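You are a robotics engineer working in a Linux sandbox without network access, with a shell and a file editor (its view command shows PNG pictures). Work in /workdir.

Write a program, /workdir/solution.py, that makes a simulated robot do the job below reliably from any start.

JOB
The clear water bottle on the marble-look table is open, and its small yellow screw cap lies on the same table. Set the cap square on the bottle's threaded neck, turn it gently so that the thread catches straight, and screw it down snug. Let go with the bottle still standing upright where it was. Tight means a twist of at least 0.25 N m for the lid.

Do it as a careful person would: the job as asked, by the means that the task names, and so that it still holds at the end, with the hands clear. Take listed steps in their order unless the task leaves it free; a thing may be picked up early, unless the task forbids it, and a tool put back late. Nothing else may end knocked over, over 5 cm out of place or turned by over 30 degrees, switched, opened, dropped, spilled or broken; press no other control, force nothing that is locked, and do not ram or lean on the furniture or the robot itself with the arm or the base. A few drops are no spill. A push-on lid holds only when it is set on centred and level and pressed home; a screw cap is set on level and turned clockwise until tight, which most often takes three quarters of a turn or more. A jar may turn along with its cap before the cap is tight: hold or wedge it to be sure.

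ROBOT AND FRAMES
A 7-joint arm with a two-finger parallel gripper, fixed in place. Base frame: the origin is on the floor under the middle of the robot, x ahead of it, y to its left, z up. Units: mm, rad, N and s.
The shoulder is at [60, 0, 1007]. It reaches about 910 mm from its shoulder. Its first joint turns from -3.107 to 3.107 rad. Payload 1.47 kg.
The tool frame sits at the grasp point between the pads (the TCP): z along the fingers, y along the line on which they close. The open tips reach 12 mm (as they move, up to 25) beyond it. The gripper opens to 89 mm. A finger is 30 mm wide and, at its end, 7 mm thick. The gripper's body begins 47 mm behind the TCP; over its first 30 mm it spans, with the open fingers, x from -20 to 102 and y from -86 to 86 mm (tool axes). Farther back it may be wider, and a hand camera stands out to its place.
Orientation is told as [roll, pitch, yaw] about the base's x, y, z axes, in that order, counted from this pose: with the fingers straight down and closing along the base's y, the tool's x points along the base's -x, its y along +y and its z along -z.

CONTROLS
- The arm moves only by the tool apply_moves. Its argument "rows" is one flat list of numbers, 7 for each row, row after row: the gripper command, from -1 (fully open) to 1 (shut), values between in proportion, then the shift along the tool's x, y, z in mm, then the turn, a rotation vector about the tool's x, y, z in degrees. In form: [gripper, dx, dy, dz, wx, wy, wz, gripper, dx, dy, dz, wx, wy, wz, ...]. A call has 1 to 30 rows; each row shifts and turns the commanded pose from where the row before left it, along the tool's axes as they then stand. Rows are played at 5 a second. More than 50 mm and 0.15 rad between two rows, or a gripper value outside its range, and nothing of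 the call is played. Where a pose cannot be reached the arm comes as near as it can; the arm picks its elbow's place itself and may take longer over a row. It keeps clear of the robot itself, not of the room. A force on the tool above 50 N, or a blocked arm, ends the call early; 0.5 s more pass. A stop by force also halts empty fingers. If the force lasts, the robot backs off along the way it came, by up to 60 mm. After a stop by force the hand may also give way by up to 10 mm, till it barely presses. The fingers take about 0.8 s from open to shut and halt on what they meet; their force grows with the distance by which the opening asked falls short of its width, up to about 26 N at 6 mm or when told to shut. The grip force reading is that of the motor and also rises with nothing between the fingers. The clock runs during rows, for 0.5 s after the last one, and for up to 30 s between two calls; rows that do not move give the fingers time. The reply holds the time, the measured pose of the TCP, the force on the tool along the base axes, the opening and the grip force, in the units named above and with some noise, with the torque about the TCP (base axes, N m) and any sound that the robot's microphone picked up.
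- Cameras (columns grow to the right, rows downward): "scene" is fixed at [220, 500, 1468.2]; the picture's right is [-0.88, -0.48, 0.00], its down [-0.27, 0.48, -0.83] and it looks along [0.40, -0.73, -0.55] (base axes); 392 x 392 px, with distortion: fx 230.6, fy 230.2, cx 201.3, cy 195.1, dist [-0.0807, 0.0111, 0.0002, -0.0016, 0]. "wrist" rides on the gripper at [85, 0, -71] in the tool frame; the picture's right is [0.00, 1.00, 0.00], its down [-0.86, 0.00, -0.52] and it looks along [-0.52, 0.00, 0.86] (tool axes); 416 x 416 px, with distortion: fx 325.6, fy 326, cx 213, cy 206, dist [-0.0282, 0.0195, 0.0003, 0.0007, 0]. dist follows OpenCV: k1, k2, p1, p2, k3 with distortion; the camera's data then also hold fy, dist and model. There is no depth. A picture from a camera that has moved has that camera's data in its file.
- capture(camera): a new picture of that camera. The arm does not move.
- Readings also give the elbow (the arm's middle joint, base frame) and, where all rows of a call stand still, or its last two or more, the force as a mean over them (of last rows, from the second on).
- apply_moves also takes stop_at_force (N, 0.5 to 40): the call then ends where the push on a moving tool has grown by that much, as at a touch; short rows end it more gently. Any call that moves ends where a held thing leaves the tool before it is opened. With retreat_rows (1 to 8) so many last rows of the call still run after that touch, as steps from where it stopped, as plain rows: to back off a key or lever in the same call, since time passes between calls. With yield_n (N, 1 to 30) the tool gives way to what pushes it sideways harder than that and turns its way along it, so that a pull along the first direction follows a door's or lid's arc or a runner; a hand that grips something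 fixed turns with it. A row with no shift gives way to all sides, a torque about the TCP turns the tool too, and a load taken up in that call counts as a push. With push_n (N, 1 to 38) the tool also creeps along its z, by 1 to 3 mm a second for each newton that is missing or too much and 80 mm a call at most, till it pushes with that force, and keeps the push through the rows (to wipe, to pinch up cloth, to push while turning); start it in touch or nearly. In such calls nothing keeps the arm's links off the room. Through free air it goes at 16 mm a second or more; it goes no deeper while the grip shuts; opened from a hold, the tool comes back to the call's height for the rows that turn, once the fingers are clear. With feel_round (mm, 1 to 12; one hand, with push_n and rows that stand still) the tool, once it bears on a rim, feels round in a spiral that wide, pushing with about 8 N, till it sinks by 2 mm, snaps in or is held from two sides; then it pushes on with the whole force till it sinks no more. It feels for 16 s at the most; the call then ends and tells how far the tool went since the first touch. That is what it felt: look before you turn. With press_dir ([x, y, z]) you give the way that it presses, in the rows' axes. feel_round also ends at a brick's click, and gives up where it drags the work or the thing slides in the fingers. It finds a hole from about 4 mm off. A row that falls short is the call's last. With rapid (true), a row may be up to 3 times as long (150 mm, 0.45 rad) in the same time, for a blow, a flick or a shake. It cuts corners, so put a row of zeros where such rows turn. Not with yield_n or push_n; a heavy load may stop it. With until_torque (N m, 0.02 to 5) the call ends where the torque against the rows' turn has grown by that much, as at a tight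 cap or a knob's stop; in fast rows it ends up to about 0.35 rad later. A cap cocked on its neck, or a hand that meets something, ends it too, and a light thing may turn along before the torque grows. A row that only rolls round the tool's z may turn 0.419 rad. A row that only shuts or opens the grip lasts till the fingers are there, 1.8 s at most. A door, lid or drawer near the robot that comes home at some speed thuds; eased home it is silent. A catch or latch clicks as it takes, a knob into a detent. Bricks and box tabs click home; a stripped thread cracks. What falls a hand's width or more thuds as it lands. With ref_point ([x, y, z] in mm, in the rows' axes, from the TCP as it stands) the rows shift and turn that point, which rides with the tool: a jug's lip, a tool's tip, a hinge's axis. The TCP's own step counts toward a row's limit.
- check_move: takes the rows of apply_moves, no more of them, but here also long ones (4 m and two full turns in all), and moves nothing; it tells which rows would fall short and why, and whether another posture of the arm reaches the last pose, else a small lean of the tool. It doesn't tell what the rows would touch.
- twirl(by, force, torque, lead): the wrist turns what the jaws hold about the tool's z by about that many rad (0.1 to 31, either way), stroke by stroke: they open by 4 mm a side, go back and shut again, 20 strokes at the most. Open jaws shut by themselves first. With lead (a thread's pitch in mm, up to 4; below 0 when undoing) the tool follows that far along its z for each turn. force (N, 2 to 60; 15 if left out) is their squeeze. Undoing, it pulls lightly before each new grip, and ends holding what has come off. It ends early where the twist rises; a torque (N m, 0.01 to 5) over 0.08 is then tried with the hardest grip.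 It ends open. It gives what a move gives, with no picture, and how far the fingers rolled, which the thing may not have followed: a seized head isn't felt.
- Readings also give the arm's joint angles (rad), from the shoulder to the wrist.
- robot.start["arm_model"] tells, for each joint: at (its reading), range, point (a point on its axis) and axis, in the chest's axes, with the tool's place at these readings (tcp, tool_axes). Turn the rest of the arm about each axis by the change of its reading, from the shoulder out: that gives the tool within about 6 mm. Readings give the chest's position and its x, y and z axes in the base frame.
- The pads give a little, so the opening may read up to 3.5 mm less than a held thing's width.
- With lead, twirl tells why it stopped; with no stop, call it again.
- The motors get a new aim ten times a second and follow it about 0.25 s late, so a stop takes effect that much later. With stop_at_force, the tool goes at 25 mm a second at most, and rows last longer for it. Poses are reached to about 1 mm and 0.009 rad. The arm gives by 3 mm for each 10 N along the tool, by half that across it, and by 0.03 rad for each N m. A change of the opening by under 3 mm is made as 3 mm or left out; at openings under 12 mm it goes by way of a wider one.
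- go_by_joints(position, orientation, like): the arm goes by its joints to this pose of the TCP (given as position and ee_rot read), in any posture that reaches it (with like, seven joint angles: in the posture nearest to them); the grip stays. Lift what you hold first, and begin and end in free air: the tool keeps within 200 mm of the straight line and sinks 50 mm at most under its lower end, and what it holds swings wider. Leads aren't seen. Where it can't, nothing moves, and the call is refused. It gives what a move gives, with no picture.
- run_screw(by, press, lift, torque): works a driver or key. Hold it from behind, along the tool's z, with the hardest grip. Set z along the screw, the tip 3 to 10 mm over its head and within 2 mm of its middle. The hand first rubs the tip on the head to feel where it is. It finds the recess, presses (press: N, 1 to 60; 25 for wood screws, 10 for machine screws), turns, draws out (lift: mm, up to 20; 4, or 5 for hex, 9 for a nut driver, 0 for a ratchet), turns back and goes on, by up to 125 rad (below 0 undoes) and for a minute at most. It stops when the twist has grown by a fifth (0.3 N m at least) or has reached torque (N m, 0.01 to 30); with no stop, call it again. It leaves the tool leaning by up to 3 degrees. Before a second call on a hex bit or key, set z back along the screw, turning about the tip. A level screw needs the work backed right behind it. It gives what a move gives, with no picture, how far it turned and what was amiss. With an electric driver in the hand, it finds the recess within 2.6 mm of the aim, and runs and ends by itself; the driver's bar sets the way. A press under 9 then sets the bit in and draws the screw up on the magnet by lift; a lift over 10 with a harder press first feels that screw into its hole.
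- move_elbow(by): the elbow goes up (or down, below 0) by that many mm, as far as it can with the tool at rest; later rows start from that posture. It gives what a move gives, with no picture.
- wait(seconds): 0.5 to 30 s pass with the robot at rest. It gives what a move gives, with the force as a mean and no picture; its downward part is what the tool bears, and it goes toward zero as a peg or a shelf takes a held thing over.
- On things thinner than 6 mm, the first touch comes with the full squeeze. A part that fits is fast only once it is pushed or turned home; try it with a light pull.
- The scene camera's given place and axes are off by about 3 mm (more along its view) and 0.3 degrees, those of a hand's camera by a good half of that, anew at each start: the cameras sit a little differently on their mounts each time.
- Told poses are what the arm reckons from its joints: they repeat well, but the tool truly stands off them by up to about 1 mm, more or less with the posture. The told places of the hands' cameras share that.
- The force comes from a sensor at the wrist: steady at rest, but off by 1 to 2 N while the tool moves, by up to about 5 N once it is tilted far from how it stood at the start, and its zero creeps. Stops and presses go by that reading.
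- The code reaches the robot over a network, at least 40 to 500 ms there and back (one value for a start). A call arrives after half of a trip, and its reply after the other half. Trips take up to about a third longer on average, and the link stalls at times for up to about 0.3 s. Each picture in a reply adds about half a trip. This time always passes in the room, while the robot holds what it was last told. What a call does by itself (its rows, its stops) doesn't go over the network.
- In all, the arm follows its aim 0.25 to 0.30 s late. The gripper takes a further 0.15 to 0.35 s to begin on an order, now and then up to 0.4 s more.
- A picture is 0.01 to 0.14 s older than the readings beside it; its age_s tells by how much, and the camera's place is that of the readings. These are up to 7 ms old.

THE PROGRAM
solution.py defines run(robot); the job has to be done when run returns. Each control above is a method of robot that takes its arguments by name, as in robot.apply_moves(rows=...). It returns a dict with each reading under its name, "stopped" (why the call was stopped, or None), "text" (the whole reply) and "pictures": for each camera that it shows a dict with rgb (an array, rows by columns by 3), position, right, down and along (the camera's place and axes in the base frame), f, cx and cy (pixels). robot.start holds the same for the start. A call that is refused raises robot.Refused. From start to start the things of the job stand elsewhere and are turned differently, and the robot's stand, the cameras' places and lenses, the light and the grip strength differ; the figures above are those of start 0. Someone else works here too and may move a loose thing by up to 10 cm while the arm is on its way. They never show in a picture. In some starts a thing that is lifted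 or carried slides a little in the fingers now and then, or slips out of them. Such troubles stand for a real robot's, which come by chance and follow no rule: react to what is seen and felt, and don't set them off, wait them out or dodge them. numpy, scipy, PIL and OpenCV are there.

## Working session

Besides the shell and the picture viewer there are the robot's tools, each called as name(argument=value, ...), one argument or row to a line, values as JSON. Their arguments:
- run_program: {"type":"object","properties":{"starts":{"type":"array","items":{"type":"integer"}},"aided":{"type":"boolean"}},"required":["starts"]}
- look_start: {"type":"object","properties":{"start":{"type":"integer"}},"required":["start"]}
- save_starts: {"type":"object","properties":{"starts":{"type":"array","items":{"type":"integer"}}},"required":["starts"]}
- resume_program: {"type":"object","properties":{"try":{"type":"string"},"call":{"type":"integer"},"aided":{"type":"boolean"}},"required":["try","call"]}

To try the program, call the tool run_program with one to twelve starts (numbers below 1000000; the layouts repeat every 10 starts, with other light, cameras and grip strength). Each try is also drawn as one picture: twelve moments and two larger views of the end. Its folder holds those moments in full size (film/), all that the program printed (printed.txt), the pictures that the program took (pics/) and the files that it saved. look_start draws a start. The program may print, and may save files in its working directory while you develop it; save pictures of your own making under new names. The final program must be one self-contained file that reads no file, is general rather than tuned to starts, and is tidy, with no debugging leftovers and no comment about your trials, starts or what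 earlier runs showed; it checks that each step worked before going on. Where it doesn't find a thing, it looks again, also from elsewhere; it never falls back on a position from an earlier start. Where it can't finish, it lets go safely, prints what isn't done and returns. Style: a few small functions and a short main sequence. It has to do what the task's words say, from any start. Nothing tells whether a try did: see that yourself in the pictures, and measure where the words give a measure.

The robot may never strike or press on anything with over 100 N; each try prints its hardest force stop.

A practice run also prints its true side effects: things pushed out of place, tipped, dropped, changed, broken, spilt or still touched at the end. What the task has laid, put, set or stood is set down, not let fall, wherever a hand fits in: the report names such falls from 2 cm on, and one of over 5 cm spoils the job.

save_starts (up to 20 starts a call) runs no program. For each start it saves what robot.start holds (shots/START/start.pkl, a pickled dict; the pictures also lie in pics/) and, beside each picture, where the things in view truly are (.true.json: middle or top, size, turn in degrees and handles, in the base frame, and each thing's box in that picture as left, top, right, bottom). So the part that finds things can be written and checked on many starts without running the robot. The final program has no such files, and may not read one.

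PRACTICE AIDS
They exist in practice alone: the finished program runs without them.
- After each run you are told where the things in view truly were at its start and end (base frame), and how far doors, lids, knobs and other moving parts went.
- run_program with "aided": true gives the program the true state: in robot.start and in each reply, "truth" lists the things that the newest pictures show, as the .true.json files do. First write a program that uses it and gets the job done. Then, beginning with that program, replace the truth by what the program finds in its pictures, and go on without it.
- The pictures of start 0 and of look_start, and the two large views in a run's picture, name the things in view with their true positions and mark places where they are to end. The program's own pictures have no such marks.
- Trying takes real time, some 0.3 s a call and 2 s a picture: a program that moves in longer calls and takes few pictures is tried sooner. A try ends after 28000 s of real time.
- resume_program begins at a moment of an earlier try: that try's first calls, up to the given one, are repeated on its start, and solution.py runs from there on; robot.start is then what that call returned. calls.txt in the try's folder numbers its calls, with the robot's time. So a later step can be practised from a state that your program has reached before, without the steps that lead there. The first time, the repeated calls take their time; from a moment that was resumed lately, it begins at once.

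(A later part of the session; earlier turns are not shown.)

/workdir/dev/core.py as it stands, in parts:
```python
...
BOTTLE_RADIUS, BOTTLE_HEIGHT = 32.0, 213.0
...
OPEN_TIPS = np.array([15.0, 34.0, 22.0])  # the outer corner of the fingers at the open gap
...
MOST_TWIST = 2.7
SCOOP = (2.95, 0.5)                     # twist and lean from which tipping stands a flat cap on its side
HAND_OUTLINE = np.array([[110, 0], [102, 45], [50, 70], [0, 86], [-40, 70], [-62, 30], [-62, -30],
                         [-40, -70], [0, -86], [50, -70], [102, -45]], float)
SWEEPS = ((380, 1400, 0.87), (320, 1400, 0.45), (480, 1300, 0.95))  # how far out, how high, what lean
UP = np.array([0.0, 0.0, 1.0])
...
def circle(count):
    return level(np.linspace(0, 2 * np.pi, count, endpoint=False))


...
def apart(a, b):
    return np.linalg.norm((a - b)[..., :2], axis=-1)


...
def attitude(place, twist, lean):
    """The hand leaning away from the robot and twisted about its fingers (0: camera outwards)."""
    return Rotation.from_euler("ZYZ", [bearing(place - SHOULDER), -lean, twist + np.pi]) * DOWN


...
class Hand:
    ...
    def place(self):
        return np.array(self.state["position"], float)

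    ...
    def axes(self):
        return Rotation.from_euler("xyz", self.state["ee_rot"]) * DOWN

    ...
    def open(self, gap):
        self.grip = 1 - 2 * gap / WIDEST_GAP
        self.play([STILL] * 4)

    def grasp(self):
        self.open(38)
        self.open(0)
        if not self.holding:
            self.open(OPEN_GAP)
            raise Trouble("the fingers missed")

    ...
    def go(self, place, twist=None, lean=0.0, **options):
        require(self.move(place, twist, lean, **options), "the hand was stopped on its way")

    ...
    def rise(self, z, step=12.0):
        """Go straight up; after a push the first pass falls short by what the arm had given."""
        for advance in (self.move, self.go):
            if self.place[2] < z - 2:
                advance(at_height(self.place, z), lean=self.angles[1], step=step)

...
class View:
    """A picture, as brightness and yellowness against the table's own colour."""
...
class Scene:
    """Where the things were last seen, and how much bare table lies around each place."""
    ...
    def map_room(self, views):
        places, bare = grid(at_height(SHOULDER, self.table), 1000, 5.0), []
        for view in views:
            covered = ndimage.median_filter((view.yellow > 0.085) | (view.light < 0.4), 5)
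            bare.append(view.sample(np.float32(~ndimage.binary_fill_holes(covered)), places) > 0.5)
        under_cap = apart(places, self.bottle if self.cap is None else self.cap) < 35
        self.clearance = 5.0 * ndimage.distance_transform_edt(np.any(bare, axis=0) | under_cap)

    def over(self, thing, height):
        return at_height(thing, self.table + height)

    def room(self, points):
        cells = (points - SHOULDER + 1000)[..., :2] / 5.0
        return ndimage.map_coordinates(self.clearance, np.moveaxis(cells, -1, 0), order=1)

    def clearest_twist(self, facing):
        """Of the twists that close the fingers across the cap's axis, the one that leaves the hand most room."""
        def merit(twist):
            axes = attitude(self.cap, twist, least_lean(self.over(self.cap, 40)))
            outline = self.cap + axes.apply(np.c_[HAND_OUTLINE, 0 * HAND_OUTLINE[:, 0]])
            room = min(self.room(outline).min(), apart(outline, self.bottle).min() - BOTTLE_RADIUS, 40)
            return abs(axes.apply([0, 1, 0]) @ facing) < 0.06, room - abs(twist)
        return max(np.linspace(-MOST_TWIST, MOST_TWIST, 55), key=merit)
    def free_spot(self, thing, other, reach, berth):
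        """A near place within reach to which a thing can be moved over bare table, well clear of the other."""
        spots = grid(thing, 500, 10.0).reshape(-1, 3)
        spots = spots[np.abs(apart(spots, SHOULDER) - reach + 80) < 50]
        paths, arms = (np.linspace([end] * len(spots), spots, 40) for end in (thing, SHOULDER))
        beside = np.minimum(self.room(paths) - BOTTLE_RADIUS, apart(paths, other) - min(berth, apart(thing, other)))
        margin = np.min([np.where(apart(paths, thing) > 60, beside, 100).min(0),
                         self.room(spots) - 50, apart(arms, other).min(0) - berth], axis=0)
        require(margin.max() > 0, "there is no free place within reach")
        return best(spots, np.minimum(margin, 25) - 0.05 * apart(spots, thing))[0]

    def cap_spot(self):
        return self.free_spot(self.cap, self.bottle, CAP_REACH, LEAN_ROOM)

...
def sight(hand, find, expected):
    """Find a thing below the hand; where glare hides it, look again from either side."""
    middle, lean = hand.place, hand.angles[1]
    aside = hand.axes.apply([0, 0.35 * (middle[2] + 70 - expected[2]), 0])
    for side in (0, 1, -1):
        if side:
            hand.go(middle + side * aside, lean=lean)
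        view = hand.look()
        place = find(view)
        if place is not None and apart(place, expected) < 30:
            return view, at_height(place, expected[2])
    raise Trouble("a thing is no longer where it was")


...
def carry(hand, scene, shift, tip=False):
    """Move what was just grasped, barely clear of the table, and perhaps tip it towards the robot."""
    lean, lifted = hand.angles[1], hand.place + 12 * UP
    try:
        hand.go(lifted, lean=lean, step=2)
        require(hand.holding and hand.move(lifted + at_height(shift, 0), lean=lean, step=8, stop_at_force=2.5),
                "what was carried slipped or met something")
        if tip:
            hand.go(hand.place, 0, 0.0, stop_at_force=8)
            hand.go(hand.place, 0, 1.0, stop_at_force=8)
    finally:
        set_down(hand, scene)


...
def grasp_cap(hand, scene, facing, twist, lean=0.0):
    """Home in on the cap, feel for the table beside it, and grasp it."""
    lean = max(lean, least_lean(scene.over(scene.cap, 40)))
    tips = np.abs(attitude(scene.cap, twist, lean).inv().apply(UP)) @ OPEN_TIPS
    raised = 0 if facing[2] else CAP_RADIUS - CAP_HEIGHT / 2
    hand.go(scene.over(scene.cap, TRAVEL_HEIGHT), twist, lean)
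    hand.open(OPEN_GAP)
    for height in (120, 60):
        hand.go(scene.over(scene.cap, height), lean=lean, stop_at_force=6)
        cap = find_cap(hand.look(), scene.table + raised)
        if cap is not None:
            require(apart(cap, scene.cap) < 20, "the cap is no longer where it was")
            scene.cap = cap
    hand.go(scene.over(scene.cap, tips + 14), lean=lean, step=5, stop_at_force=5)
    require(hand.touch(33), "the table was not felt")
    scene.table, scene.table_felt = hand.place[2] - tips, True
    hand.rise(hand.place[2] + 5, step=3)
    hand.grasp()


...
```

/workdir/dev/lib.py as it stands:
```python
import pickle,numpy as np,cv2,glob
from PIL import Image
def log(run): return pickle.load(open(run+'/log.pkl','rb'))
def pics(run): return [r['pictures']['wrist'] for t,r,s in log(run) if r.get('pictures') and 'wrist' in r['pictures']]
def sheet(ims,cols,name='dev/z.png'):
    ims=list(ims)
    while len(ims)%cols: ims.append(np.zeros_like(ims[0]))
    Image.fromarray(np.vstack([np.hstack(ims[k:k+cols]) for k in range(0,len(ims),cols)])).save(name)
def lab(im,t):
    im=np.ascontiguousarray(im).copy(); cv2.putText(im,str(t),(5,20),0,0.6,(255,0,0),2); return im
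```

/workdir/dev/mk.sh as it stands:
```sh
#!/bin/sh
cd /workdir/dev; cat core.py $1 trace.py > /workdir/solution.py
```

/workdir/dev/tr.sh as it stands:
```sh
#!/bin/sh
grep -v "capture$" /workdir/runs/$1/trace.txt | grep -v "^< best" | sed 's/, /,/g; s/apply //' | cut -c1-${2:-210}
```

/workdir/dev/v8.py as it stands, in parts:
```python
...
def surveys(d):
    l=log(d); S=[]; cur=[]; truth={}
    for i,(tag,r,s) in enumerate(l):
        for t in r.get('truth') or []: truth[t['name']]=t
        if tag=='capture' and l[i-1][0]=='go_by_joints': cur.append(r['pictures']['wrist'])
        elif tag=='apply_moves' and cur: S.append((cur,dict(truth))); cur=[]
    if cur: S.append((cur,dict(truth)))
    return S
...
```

```bash
cd /workdir; dev/tr.sh 037_start47 230 | grep -v "find_ring\|find_table" | head -120
```

```text
> cap_bottle (.,.)
  1 4  t 186.2 [568.7,215.4,1299.8] [-0.201,0.302,2.943] j7 0.583 F [-0.7,-0.9,-0.9] T [0.14,-0.15,0.03] w 88.8 0.1 
        truth [('water',[443.0,369.0,986.0],-87.0,0),('lid',[575.0,219.0,886.0],101.0,180)]
  2 go_by 0  t 188.5 [197.8,353.8,1399.7] [-0.004,0.872,-1.943] j7 -0.017 F [-0.9,-0.2,-3.0] T [0.34,-0.22,-0.09] w 88.8 0.2 
        truth [('water',[443.0,369.0,986.0],-87.0,0)]
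  4 go_by 0  t 191.4 [324.1,272.4,1399.7] [0.004,0.869,-2.337] j7 -0.01 F [-1.3,-1.2,-2.7] T [0.34,-0.34,-0.01] w 88.8 0.0 
  6 go_by 0  t 193.5 [409.9,147.9,1400.3] [-0.005,0.868,-2.744] j7 -0.007 F [-1.5,-1.7,-2.3] T [0.27,-0.37,0.11] w 88.8 0.1 
< find_cap (.,1086.989,0.6) = None
< find_cap (.,883.689) = None
< find_cap (.,1086.989,0.6) = None
< find_cap (.,883.689) = [577.16,222.09,883.69]
< find_cap (.,1086.989,0.6) = None
< find_cap (.,883.689) = [576.77,221.83,883.69]
> take_cap (.,.)
  8 16  t 199.8 [577.4,222.4,1166.5] [0.003,0.0,-2.736] j7 0.009 F [-0.3,-0.6,0.4] T [0.08,-0.04,-0.01] w 88.8 0.0 
        truth [('water',[443.0,369.0,986.0],-87.0,0),('lid',[575.0,219.0,886.0],101.0,180)]
< find_cap (.,883.689) = [574.26,220.03,883.69]
< cap_facing (.,[574.26,220.03,883.69]) = [-0.0,-0.0,-1.0]
> grasp_cap (.,.,[-0.0,-0.0,-1.0],2.95,0.5)
  10 30  t 207.2 [575.2,219.6,1165.8] [0.215,-0.4,-0.107] j7 -2.684 F [-1.0,-1.2,-1.2] T [0.19,-0.2,0.05] w 88.8 0.0 
  11 4  t 208.9 [574.6,219.7,1166.0] [0.105,-0.49,0.188] j7 -2.971 F [-1.1,-1.2,-1.2] T [0.19,-0.21,0.04] w 88.8 0.1 
  12 4  t 211.2 [574.6,219.7,1166.1] [0.105,-0.49,0.188] j7 -2.971 F [-1.0,-1.2,-1.3] T [0.19,-0.21,0.05] w 54.8 0.1 
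  13 10 {'stop_at_force': 6} t 218.9 [574.1,219.7,1003.7] [0.105,-0.49,0.188] j7 -2.964 F [-1.1,-1.2,-1.5] T [0.19,-0.23,0.04] w 54.8 0.1 
< find_cap (.,883.689) = [574.64,220.9,883.69]
  15 5 {'stop_at_force': 6} t 222.9 [574.7,220.5,943.8] [0.105,-0.49,0.188] j7 -2.936 F [-1.0,-1.1,-1.5] T [0.17,-0.22,0.04] w 54.8 0.1 
< find_cap (.,883.689) = [571.89,219.73,883.69]
  17 5 {'stop_at_force': 5} t 225.4 [571.8,219.6,927.1] [0.096,-0.494,0.192] j7 -2.904 F [-1.0,-1.1,-1.4] T [0.17,-0.22,0.04] w 54.8 0.0 
  18 29 {'stop_at_force': 3} t 229.7 [571.4,219.9,909.5] [0.105,-0.489,0.188] j7 -2.904 F [-1.1,-1.2,-1.2] T [0.17,-0.25,0.05] w 54.8 0.4 stopped in row 17: the force on the tool changed by as much as was asked; the commanded pose
  19 3  t 231.2 [571.4,220.4,914.2] [0.105,-0.489,0.188] j7 -2.909 F [-0.9,-1.0,-1.6] T [0.17,-0.22,0.03] w 54.8 0.0 
  20 4  t 233.3 [571.4,220.3,914.2] [0.105,-0.489,0.188] j7 -2.909 F [-0.9,-1.1,-1.6] T [0.18,-0.22,0.04] w 38.0 0.1 
        truth [('water',[443.0,369.0,986.0],-87.0,0),('lid',[575.0,220.0,886.0],101.0,180)]
  21 4  t 235.5 [571.4,220.4,914.2] [0.105,-0.489,0.188] j7 -2.909 F [-0.9,-1.1,-1.4] T [0.2,-0.22,0.05] w 31.5 27.8 
        truth [('water',[443.0,369.0,986.0],-87.0,0),('lid',[575.0,223.0,887.0],101.0,180)]
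< grasp_cap  = None
> carry (.,.,[12.37,-9.7,0.0])
  22 8  t 238.1 [571.0,220.2,926.3] [0.105,-0.489,0.188] j7 -2.92 F [-1.1,-1.3,-1.7] T [0.21,-0.26,0.04] w 31.5 28.5 
        truth [('water',[443.0,369.0,986.0],-87.0,0),('lid',[574.0,223.0,899.0],101.0,180)]
  23 3 {'stop_at_force': 2.5} t 239.8 [583.8,210.8,925.9] [0.096,-0.494,0.167] j7 -2.897 F [-1.1,-1.5,-1.7] T [0.23,-0.25,0.07] w 31.5 28.3 
        truth [('water',[443.0,369.0,986.0],-87.0,0),('lid',[588.0,213.0,898.0],100.0,179)]
  24 30 {'stop_at_force': 8} t 246.9 [583.7,210.1,926.5] [0.009,0.045,-2.487] j7 -0.295 F [-0.4,-0.5,-0.2] T [0.07,-0.06,0.0] w 31.5 27.9 
        truth [('water',[443.0,369.0,986.0],-87.0,0),('lid',[592.0,217.0,900.0],-52.0,149)]
  25 4 {'stop_at_force': 8} t 248.6 [584.0,210.6,927.0] [-0.007,-0.001,-2.76] j7 -0.033 F [-0.2,-0.4,-0.2] T [0.05,-0.01,0.0] w 31.5 28.0 
        truth [('water',[443.0,369.0,986.0],-87.0,0),('lid',[593.0,214.0,901.0],-68.0,151)]
  26 11 {'stop_at_force': 8} t 252.5 [584.5,209.7,926.4] [0.004,1.0,-2.761] j7 -0.021 F [-1.9,-2.0,-3.0] T [0.29,-0.5,0.15] w 31.5 28.2 
        truth [('water',[443.0,369.0,986.0],-87.0,0),('lid',[610.0,220.0,920.0],-63.0,95)]
> set_down (.,.)
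  27 27 {'stop_at_force': 3} t 257.3 [584.2,210.2,906.0] [0.002,1.0,-2.761] j7 -0.023 F [-1.7,-2.0,-2.3] T [0.31,-0.48,0.16] w 31.5 27.6 stopped in row 20: the force on the tool changed by as much as was asked; the commanded pose 
        truth [('water',[443.0,369.0,986.0],-87.0,0),('lid',[610.0,220.0,900.0],-63.0,95)]
  28 4  t 259.6 [584.2,210.2,906.0] [0.002,1.0,-2.761] j7 -0.023 F [-1.9,-2.2,-2.8] T [0.31,-0.48,0.18] w 69.5 0.1 
        truth [('water',[443.0,369.0,986.0],-87.0,0),('lid',[622.0,238.0,886.0],-18.0,180)]
  29 23  t 265.1 [583.8,209.3,1162.5] [0.002,1.0,-2.752] j7 0.072 F [-1.9,-2.1,-3.0] T [0.31,-0.5,0.16] w 69.5 0.1 
< set_down  = None
< carry  = None
  30 11  t 268.2 [584.5,210.8,1162.9] [-0.002,-0.002,-2.761] j7 -0.03 F [-0.4,-0.2,0.0] T [0.01,-0.05,0.0] w 69.5 0.1 
< find_cap (.,880.029) = [620.97,238.82,880.03]
  32 8  t 271.3 [630.2,95.6,1163.2] [-0.005,0.042,-2.979] j7 -0.044 F [-0.2,-0.6,0.0] T [0.07,-0.04,-0.01] w 69.5 0.1 
< find_cap (.,880.029) = [620.54,239.77,880.03]
  34 14  t 275.5 [538.0,326.1,1161.7] [0.003,0.036,-2.548] j7 -0.002 F [-0.2,-0.6,-0.1] T [0.07,-0.02,0.01] w 69.5 0.0 
< find_cap (.,880.029) = [622.34,238.71,880.03]
! take_cap Trouble('a thing is no longer where it was')
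! cap_bottle Trouble('a thing is no longer where it was')
> cap_bottle (.,.)
  36 7  t 278.4 [537.9,326.0,1300.2] [0.002,0.422,-2.548] j7 0.003 F [-0.8,-1.0,-1.5] T [0.18,-0.17,0.03] w 69.5 0.0 
  37 4  t 280.4 [538.0,325.9,1300.1] [0.0,0.431,-2.55] j7 0.003 F [-0.8,-1.3,-1.6] T [0.22,-0.19,0.04] w 88.8 0.1 
  38 go_by 0  t 282.7 [197.9,354.0,1399.6] [0.005,0.869,-1.941] j7 -0.012 F [-0.6,-0.7,-3.1] T [0.4,-0.17,-0.03] w 88.8 0.0 
        truth [('water',[443.0,369.0,986.0],-87.0,0)]
  40 go_by 0  t 285.5 [324.2,273.2,1399.5] [-0.002,0.867,-2.339] j7 -0.014 F [-1.1,-1.2,-2.9] T [0.35,-0.33,0.01] w 88.8 0.0 
  42 go_by 0  t 287.6 [409.8,147.1,1400.3] [-0.004,0.869,-2.746] j7 -0.005 F [-1.4,-1.8,-2.9] T [0.3,-0.43,0.12] w 88.8 0.1 
< find_cap (.,1083.329,0.6) = None
< find_cap (.,880.029) = None
< find_cap (.,1083.329,0.6) = None
< find_cap (.,880.029) = [624.56,240.73,880.03]
< find_cap (.,1083.329,0.6) = None
< find_cap (.,880.029) = [624.23,240.53,880.03]
> take_cap (.,.)
  44 18  t 294.9 [625.2,240.8,1162.8] [0.004,0.152,-2.736] j7 0.007 F [-0.6,-0.9,-0.6] T [0.12,-0.09,0.01] w 88.8 0.0 
        truth [('water',[443.0,369.0,986.0],-87.0,0),('lid',[622.0,238.0,886.0],-18.0,180)]
< find_cap (.,880.029) = [621.18,238.42,880.03]
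< cap_facing (.,[621.18,238.42,880.03]) = [-0.0,-0.0,-1.0]
> grasp_cap (.,.,[-0.0,-0.0,-1.0],2.95,0.5)
  46 30  t 302.4 [621.6,238.8,1163.8] [0.19,-0.44,-0.019] j7 -2.735 F [-0.8,-1.2,-1.5] T [0.2,-0.2,0.05] w 88.8 0.1 
  47 3  t 303.9 [621.4,238.8,1163.5] [0.103,-0.487,0.181] j7 -2.922 F [-0.9,-1.3,-1.6] T [0.21,-0.21,0.05] w 88.8 0.0 
  48 4  t 306.1 [621.3,238.9,1163.6] [0.103,-0.487,0.19] j7 -2.932 F [-0.9,-1.3,-1.6] T [0.2,-0.21,0.06] w 54.8 0.0 
  49 10 {'stop_at_force': 6} t 313.9 [621.4,237.8,999.6] [0.101,-0.494,0.187] j7 -2.894 F [-0.9,-1.6,-1.5] T [0.25,-0.21,0.07] w 54.8 0.1 
< find_cap (.,880.029) = [624.6,239.94,880.03]
  51 4 {'stop_at_force': 6} t 317.9 [624.5,240.6,940.3] [0.102,-0.492,0.187] j7 -2.834 F [-1.0,-1.0,-1.8] T [0.17,-0.23,0.04] w 54.8 0.0 
< find_cap (.,880.029) = [624.07,239.7,880.03]
  53 5 {'stop_at_force': 5} t 320.4 [624.2,239.0,923.4] [0.102,-0.492,0.187] j7 -2.82 F [-1.0,-1.3,-1.7] T [0.22,-0.23,0.06] w 54.8 0.1 
  54 29 {'stop_at_force': 3} t 324.3 [623.5,239.6,909.5] [0.102,-0.492,0.187] j7 -2.796 F [-1.3,-1.6,-1.0] T [0.21,-0.22,0.06] w 54.8 0.3 stopped in row 15: the force on the tool changed by as much as was asked; the commanded pose
  55 3  t 325.8 [622.9,239.8,914.3] [0.103,-0.494,0.187] j7 -2.803 F [-1.0,-1.4,-1.7] T [0.22,-0.24,0.06] w 54.8 0.0 
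  56 4  t 327.9 [623.6,239.0,914.1] [0.106,-0.49,0.185] j7 -2.815 F [-0.9,-1.4,-1.9] T [0.22,-0.24,0.06] w 37.5 0.0 
  57 4  t 330.2 [623.6,239.0,914.1] [0.106,-0.49,0.185] j7 -2.815 F [-1.1,-1.5,-1.6] T [0.23,-0.24,0.06] w 31.5 28.0 
        truth [('water',[443.0,369.0,986.0],-87.0,0),('lid',[621.0,241.0,887.0],-17.0,180)]
< grasp_cap  = None
> carry (.,.,[-2.89,-11.28,0.0])
  58 8  t 332.7 [623.6,239.5,926.2] [0.106,-0.49,0.185] j7 -2.826 F [-1.0,-1.4,-1.7] T [0.22,-0.22,0.06] w 31.5 27.9 
        truth [('water',[443.0,369.0,986.0],-87.0,0),('lid',[621.0,241.0,899.0],-17.0,180)]
  59 3 {'stop_at_force': 2.5} t 334.2 [620.5,227.9,926.5] [0.099,-0.483,0.171] j7 -2.827 F [-1.0,-1.4,-1.8] T [0.23,-0.23,0.06] w 31.5 27.8 
        truth [('water',[443.0,369.0,986.0],-87.0,0),('lid',[618.0,229.0,899.0],-18.0,179)]
  60 30 {'stop_at_force': 8} t 341.1 [620.7,228.1,926.6] [0.014,0.052,-2.473] j7 -0.304 F [-0.3,-0.6,-0.3] T [0.09,-0.03,0.01] w 31.2 27.9 
        truth [('water',[443.0,369.0,986.0],-87.0,0),('lid',[633.0,237.0,903.0],-174.0,149)]
  61 4 {'stop_at_force': 8} t 342.8 [620.6,227.4,926.3] [0.002,0.007,-2.752] j7 -0.037 F [-0.1,-0.7,-0.3] T [0.09,0.0,-0.01] w 31.2 27.6 
        truth [('water',[443.0,369.0,986.0],-87.0,0),('lid',[634.0,233.0,902.0],170.0,151)]
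  62 11 {'stop_at_force': 8} t 345.9 [620.5,228.0,926.7] [-0.003,0.998,-2.759] j7 -0.079 F [-2.0,-2.5,-3.4] T [0.35,-0.54,0.2] w 31.2 27.7 
        truth [('water',[443.0,369.0,986.0],-87.0,0),('lid',[647.0,239.0,926.0],123.0,95)]
> set_down (.,.)
  63 27 {'stop_at_force': 3} t 350.9 [619.6,227.6,906.3] [-0.004,0.997,-2.759] j7 -0.122 F [-2.2,-2.4,-2.1] T [0.31,-0.5,0.18] w 31.2 28.1 stopped in row 21: the force on the tool changed by as much as was asked; the commanded pos
        truth [('water',[443.0,369.0,986.0],-87.0,0),('lid',[646.0,238.0,905.0],123.0,95)]
  64 4  t 353.2 [620.0,228.4,906.5] [-0.004,0.997,-2.759] j7 -0.124 F [-2.0,-2.4,-2.9] T [0.34,-0.5,0.2] w 70.0 0.0 
        truth [('water',[443.0,369.0,986.0],-87.0,0),('lid',[666.0,247.0,886.0],-157.0,180)]
  65 23  t 358.7 [620.3,227.3,1162.8] [-0.004,0.997,-2.759] j7 -0.077 F [-1.9,-2.4,-3.0] T [0.33,-0.5,0.2] w 70.0 0.0 
< set_down  = None
< carry  = None
  66 9  t 361.4 [620.8,229.1,1162.4] [0.002,0.126,-2.756] j7 0.049 F [-0.6,-0.9,-0.3] T [0.13,-0.09,0.01] w 70.0 0.0 
< find_cap (.,880.029) = [666.42,249.41,880.03]
  68 8  t 364.4 [667.1,114.0,1162.9] [0.003,0.164,-2.957] j7 0.033 F [-0.7,-0.9,-0.4] T [0.14,-0.11,0.02] w 70.0 0.0 
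< find_cap (.,880.029) = [665.38,249.56,880.03]
  70 14  t 368.6 [574.4,343.7,1163.3] [0.0,0.167,-2.555] j7 0.065 F [-0.6,-0.9,-0.6] T [0.14,-0.08,0.01] w 70.0 0.2 
< find_cap (.,880.029) = [667.39,247.96,880.03]
! take_cap Trouble('a thing is no longer where it was')
```

View /workdir/runs/037_start47/film.png

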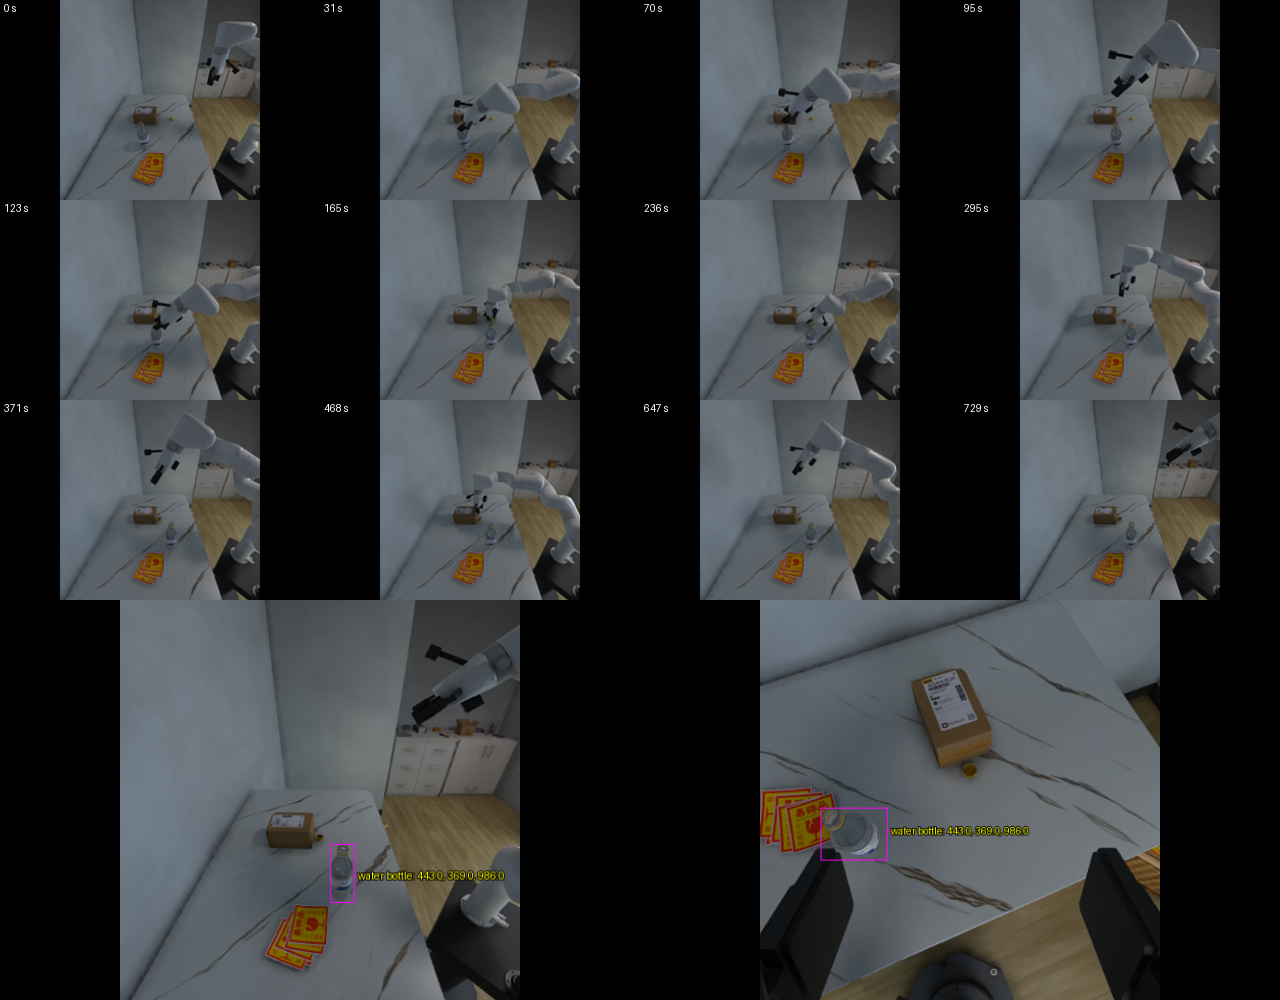

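```bash
cd /workdir; dev/tr.sh 037_start47 330 | grep -v "find_ring\|find_table" | sed -n 120,190p | grep -v "= None" | cut -c1-300; grep truth runs/035_start45/trace.txt | tail -30 | head -5
```

```text
! take_cap Trouble('a thing is no longer where it was')
! cap_bottle Trouble('a thing is no longer where it was')
> cap_bottle (.,.)
  72 7  t 371.4 [575.0,343.6,1300.2] [-0.004,0.527,-2.557] j7 0.052 F [-1.1,-1.2,-1.9] T [0.23,-0.25,0.02] w 70.0 0.2 
  73 4  t 373.5 [575.0,343.6,1300.1] [-0.004,0.527,-2.557] j7 0.052 F [-1.1,-1.3,-1.9] T [0.24,-0.25,0.03] w 88.8 0.0 
  74 go_by 0  t 375.9 [197.0,354.1,1399.9] [0.007,0.871,-1.935] j7 -0.016 F [-1.1,-0.5,-3.2] T [0.39,-0.22,-0.08] w 88.8 0.0 
        truth [('water',[443.0,369.0,986.0],-87.0,0)]
  76 go_by 0  t 378.0 [325.2,272.1,1400.0] [-0.007,0.871,-2.346] j7 -0.014 F [-1.5,-1.5,-3.2] T [0.4,-0.38,0.0] w 88.8 0.1 
  78 go_by 0  t 380.9 [409.9,148.0,1400.0] [-0.001,0.873,-2.738] j7 -0.009 F [-1.7,-2.0,-2.6] T [0.32,-0.44,0.14] w 88.8 0.1 
< find_cap (.,880.029) = [669.35,250.95,880.03]
< find_cap (.,880.029) = [668.97,250.78,880.03]
> take_cap (.,.)
  80 20  t 388.6 [669.2,249.2,1162.4] [0.002,0.288,-2.754] j7 0.005 F [-0.7,-1.3,-0.7] T [0.19,-0.12,0.04] w 88.8 0.1 
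        truth [('water',[443.0,369.0,986.0],-87.0,0),('lid',[666.0,247.0,886.0],-157.0,180)]
< find_cap (.,880.029) = [666.22,248.9,880.03]
< cap_facing (.,[666.22,248.9,880.03]) = [-0.0,-0.0,-1.0]
> grasp_cap (.,.,[-0.0,-0.0,-1.0],0.0)
  82 2  t 390.4 [665.9,249.0,1162.9] [-0.003,0.277,-2.756] j7 0.007 F [-0.7,-0.9,-0.9] T [0.15,-0.12,0.02] w 88.8 0.1 
  83 4  t 392.7 [665.9,249.1,1162.8] [-0.003,0.277,-2.756] j7 0.007 F [-0.7,-0.9,-0.9] T [0.14,-0.12,0.02] w 54.8 0.0 
  84 10 {'stop_at_force': 6} t 400.3 [666.9,248.5,999.1] [0.005,0.004,-2.754] j7 0.009 F [-0.2,-0.8,0.1] T [0.12,-0.02,0.0] w 54.8 0.0 
  86 4 {'stop_at_force': 6} t 402.5 [667.5,249.3,996.2] [0.0,0.009,-2.751] j7 0.005 F [-0.1,-0.7,-0.1] T [0.1,-0.02,0.0] w 54.8 0.1 stopped in row 1: the force on the tool changed by as much as was asked; the commanded pose now lies on the row's line,as far along as the tool got
! grasp_cap Trouble('the hand was stopped on its way')
! take_cap Trouble('the hand was stopped on its way')
! cap_bottle Trouble('the hand was stopped on its way')
> cap_bottle (.,.)
  87 14  t 406.2 [668.7,249.9,1299.7] [-0.002,0.625,-2.753] j7 0.007 F [-1.2,-1.7,-1.9] T [0.28,-0.29,0.1] w 54.8 0.1 
  88 4  t 408.5 [668.7,249.9,1299.7] [-0.002,0.623,-2.753] j7 0.007 F [-1.2,-1.7,-1.9] T [0.27,-0.3,0.1] w 88.8 0.2 
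  89 go_by 0  t 410.7 [197.6,353.2,1400.1] [0.004,0.871,-1.939] j7 -0.016 F [-0.7,-0.7,-3.0] T [0.38,-0.18,-0.04] w 88.8 0.1 
        truth [('water',[443.0,369.0,986.0],-87.0,0)]
  91 go_by 0  t 412.9 [325.2,272.3,1399.5] [-0.005,0.867,-2.348] j7 -0.012 F [-1.4,-1.0,-3.0] T [0.35,-0.37,-0.03] w 88.8 0.0 
  93 go_by 0  t 415.1 [410.0,147.5,1400.6] [0.001,0.871,-2.742] j7 -0.005 F [-1.7,-2.1,-2.7] T [0.33,-0.44,0.16] w 88.8 0.1 
< find_cap (.,880.029) = [669.85,251.52,880.03]
< find_cap (.,880.029) = [669.19,250.8,880.03]
> take_cap (.,.)
  95 20  t 422.3 [668.7,251.9,1161.7] [-0.002,0.293,-2.749] j7 0.003 F [-0.9,-1.0,-0.7] T [0.16,-0.16,0.02] w 88.8 0.1 
        truth [('water',[443.0,369.0,986.0],-87.0,0),('lid',[666.0,247.0,886.0],-157.0,180)]
< find_cap (.,880.029) = [665.62,248.46,880.03]
< cap_facing (.,[665.62,248.46,880.03]) = [-0.0,-0.0,-1.0]
> grasp_cap (.,.,[-0.0,-0.0,-1.0],0.0)
  97 2  t 424.1 [665.4,248.4,1163.3] [0.002,0.281,-2.758] j7 0.01 F [-0.5,-1.0,-1.0] T [0.15,-0.1,0.03] w 88.8 0.1 
  98 4  t 426.4 [665.4,248.4,1163.2] [0.002,0.281,-2.758] j7 0.01 F [-0.5,-0.9,-1.0] T [0.14,-0.1,0.03] w 54.8 0.0 
  99 10 {'stop_at_force': 6} t 434.0 [665.7,248.5,1000.1] [-0.005,0.002,-2.753] j7 0.005 F [-0.3,-0.9,0.2] T [0.13,-0.03,-0.01] w 54.8 0.1 
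  101 5 {'stop_at_force': 6} t 436.1 [665.5,249.1,996.3] [0.002,0.007,-2.751] j7 0.007 F [-0.3,-0.8,0.2] T [0.1,-0.05,-0.01] w 54.8 0.0 stopped in row 2: the force on the tool changed by as much as was asked; the commanded pose now lies on the row's line,as far along as the tool got
! grasp_cap Trouble('the hand was stopped on its way')
! take_cap Trouble('the hand was stopped on its way')
! cap_bottle Trouble('the hand was stopped on its way')
> cap_bottle (.,.)
  102 14  t 440.0 [667.8,250.6,1299.3] [0.002,0.615,-2.753] j7 0.01 F [-1.2,-1.7,-2.1] T [0.26,-0.3,0.1] w 54.8 0.1 
  103 4  t 442.5 [667.9,250.6,1299.0] [0.002,0.612,-2.752] j7 0.01 F [-1.1,-1.8,-2.1] T [0.28,-0.3,0.11] w 88.8 0.1 
  104 go_by 0  t 444.7 [197.3,354.0,1400.1] [-0.002,0.871,-1.948] j7 -0.007 F [-0.6,-0.7,-2.8] T [0.38,-0.18,-0.03] w 88.8 0.1 
        truth [('water',[443.0,369.0,986.0],-87.0,0)]
  106 go_by 0  t 446.8 [325.5,272.1,1399.9] [0.002,0.869,-2.341] j7 -0.014 F [-1.4,-1.3,-3.4] T [0.41,-0.4,-0.01] w 88.8 0.0 
  108 go_by 0  t 449.0 [410.4,147.7,1399.4] [0.0,0.869,-2.742] j7 -0.003 F [-1.9,-2.1,-2.8] T [0.33,-0.47,0.13] w 88.8 0.1 
< find_cap (.,880.029) = [669.94,251.62,880.03]
< find_cap (.,880.029) = [669.07,250.37,880.03]
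> take_cap (.,.)
  110 20  t 456.0 [669.4,251.6,1164.0] [0.0,0.297,-2.751] j7 0.005 F [-0.6,-1.3,-0.8] T [0.2,-0.13,0.04] w 88.8 0.0 
        truth [('water', [576.0, 494.0, 999.0], -154.0, 1), ('lid', [672.0, 248.0, 886.0], -45.0, 0)]
        truth [('water', [444.0, 372.0, 999.0], -153.0, 1), ('lid', [672.0, 248.0, 886.0], -45.0, 0)]
        truth [('water', [444.0, 373.0, 987.0], -153.0, 1), ('lid', [672.0, 248.0, 886.0], -45.0, 0)]
        truth [('water', [445.0, 372.0, 986.0], -153.0, 0), ('lid', [672.0, 248.0, 886.0], -45.0, 0)]
        truth [('water', [445.0, 372.0, 986.0], -153.0, 0), ('lid', [672.0, 248.0, 887.0], -45.0, 0)]
```

```bash
cd /workdir; grep truth runs/035_start45/trace.txt | sed -n 10,14p; cd dev; python - <<'EOF'
s=open('core.py').read()
def rep(a,b):
    global s
    assert s.count(a)==1,(s.count(a),a)
    s=s.replace(a,b)
rep('''SCOOP = (2.95, 0.5)                     # twist and lean from which tipping stands a flat cap on its side
''','''SCOOP, TIPPED = (2.95, 0.58), (0, 1.08)  # twist and lean; from one to the other stands a flat cap on its side
''')
rep("hand.go(hand.place, 0, 1.0, stop_at_force=8)","hand.go(hand.place, *TIPPED, stop_at_force=8)")
rep('''    aside = hand.axes.apply([0, 0.35 * (middle[2] + 70 - expected[2]), 0])
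''','''    aside = 0.35 * (middle[2] + 70 - expected[2])
''')
rep("hand.go(middle + side * aside, lean=lean)","hand.go(middle + hand.axes.apply([0, side * aside, 0]), lean=lean)")
rep("apart(place, expected) < 30:","apart(place, expected) < aside / 2:")
rep('''    tips = np.abs(attitude(scene.cap, twist, lean).inv().apply(UP)) @ OPEN_TIPS
''','''    axes = attitude(scene.cap, twist, lean)
    tips = np.abs(axes.inv().apply(UP)) @ OPEN_TIPS
''')
rep("hand.go(scene.over(scene.cap, tips + 14), lean=lean, step=5","hand.go(scene.over(scene.cap - axes.apply(13 * UP), tips + 14), lean=lean, step=5")
rep("hand.rise(hand.place[2] + 5, step=3)\n    hand.grasp()","hand.rise(hand.place[2] + 4.5 - 2 * lean, step=3)\n    hand.grasp()")
rep("self.room(spots) - 50,","self.room(spots) - berth / 2,")
rep('''            room = min(self.room(outline).min(), apart(outline, self.bottle).min() - BOTTLE_RADIUS, 40)
''','''            room = self.room(outline).clip(0, 40).mean() + min(apart(outline, self.bottle).min(), 72)
''')
open('core.py','w').write(s)
EOF
cat > c2.py <<'EOF'
from lib import *
from core import *
from v8 import surveys
ps,tr=surveys('../runs/037_start47')[3]
views=[View(p) for p in ps]
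sc=Scene(); sc.table=880.; sc.cap=np.array([666,248,880.]); sc.bottle=np.array([443,369,1078.]); sc.map_room(views)
t=sc.clearest_twist(UP); print(t, sc.cap_spot())
c=sc.clearance[280:380,200:300]
im=cv2.applyColorMap(np.uint8(np.clip(c,0,200)*1.27),cv2.COLORMAP_VIRIDIS)[...,::-1].copy(); im[c==0]=0
im=cv2.resize(im,None,fx=5,fy=5,interpolation=cv2.INTER_NEAREST)
P=lambda p:(int(((p[1]+1000)/5-200)*5),int(((p[0]-60+1000)/5-280)*5))
cv2.circle(im,P(sc.cap),16,(255,0,0),1); cv2.circle(im,P(sc.bottle),32,(255,0,0),1); cv2.circle(im,P(sc.cap_spot()),16,(255,255,255),1)
o=sc.cap+attitude(sc.cap,t,0).apply(np.c_[HAND_OUTLINE,0*HAND_OUTLINE[:,0]])
cv2.polylines(im,[np.array([P(p) for p in o])],True,(255,255,255))
l=log('../runs/037_start47')
ims=[im[::-1,::-1]]+[cv2.resize(l[n][1]['pictures']['wrist']['rgb'],(500,500)) for n in (81,85)]
sheet(ims,3,'z.png')
EOF
python c2.py
```

```text
        truth [('water', [445.0, 372.0, 986.0], -153.0, 0), ('lid', [686.0, 265.0, 896.0], -75.0, 90)]
        truth [('water', [445.0, 372.0, 986.0], -153.0, 0)]
        truth [('water', [445.0, 372.0, 986.0], -153.0, 0), ('lid', [686.0, 265.0, 896.0], -75.0, 90)]
        truth [('water', [445.0, 372.0, 986.0], -153.0, 0), ('lid', [689.0, 255.0, 896.0], -75.0, 90)]
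        truth [('water', [445.0, 372.0, 986.0], -153.0, 0), ('lid', [682.0, 250.0, 896.0], -111.0, 91)]
1.5 [606. 198. 880.]
```

View /workdir/dev/z.png

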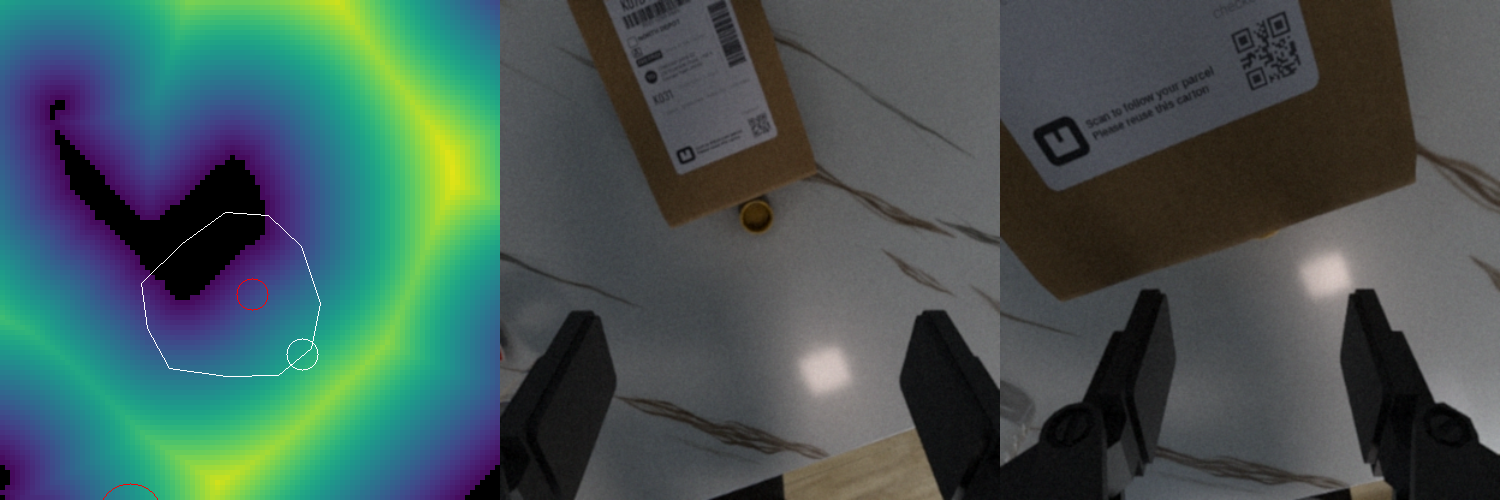

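```bash
cd /workdir/dev; python - <<'EOF'
s=open('core.py').read()
def rep(a,b):
    global s
    assert s.count(a)==1,(s.count(a),a)
    s=s.replace(a,b)
rep('''            outline = self.cap + axes.apply(np.c_[HAND_OUTLINE, 0 * HAND_OUTLINE[:, 0]])
            room = self.room(outline).clip(0, 40).mean() + min(apart(outline, self.bottle).min(), 72)
''','''            whole, low = self.cap + axes.apply(HAND_OUTLINE), self.cap + axes.apply(LOW_OUTLINE)
            room = min(self.room(low).min() + 10, apart(whole, self.bottle).min() - BOTTLE_RADIUS, 40)
''')
rep('''HAND_OUTLINE = np.array([[110, 0], [102, 45], [50, 70], [0, 86], [-40, 70], [-62, 30], [-62, -30],
                         [-40, -70], [0, -86], [50, -70], [102, -45]], float)
''','''HAND_OUTLINE = np.array([[x, side * y, 0.0] for side in (1, -1)
                         for x, y in ((110, 10), (102, 45), (50, 70), (0, 86), (-40, 70), (-62, 25))])
LOW_OUTLINE = np.maximum(HAND_OUTLINE, [-20, -86, 0])  # of the part nearest to the fingers
''')
open('core.py','w').write(s)
EOF
python c2.py; cd ..; dev/mk.sh
```

```text
-2.7 [606. 198. 880.]Traceback (most recent call last):
  File "/workdir/dev/c2.py", line 13, in <module>
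    o=sc.cap+attitude(sc.cap,t,0).apply(np.c_[HAND_OUTLINE,0*HAND_OUTLINE[:,0]])
             ~~~~~~~~~~~~~~~~~~~~~~~~~~^^^^^^^^^^^^^^^^^^^^^^^^^^^^^^^^^^^^^^^^^
  File "scipy/spatial/transform/_rotation.pyx", line 2580, in scipy.spatial.transform._rotation.Rotation.apply
ValueError: Expected input of shape (3,) or (P, 3), got (12, 4).
```

resume_program(
  try="037_start47",
  call=148,
  aided=true,
)

```text
start 47: the program ran to its end; ended at 808 s after 169 calls; force stops 0; side effects: water was pushed out of place; picture: runs/038_start47/film.png
truly, at the start (base frame, mm): water bottle middle [559.0, 482.0, 986.0], turned -80.0 degrees; lid middle [601.0, 177.0, 886.0], turned -45.0 degrees
truly, at the end (base frame, mm): water bottle middle [441.0, 367.0, 986.0], turned -97.0 degrees; lid middle [441.0, 367.0, 1090.0], turned 112.0 degrees
Trouble: the hand was stopped on its way
```

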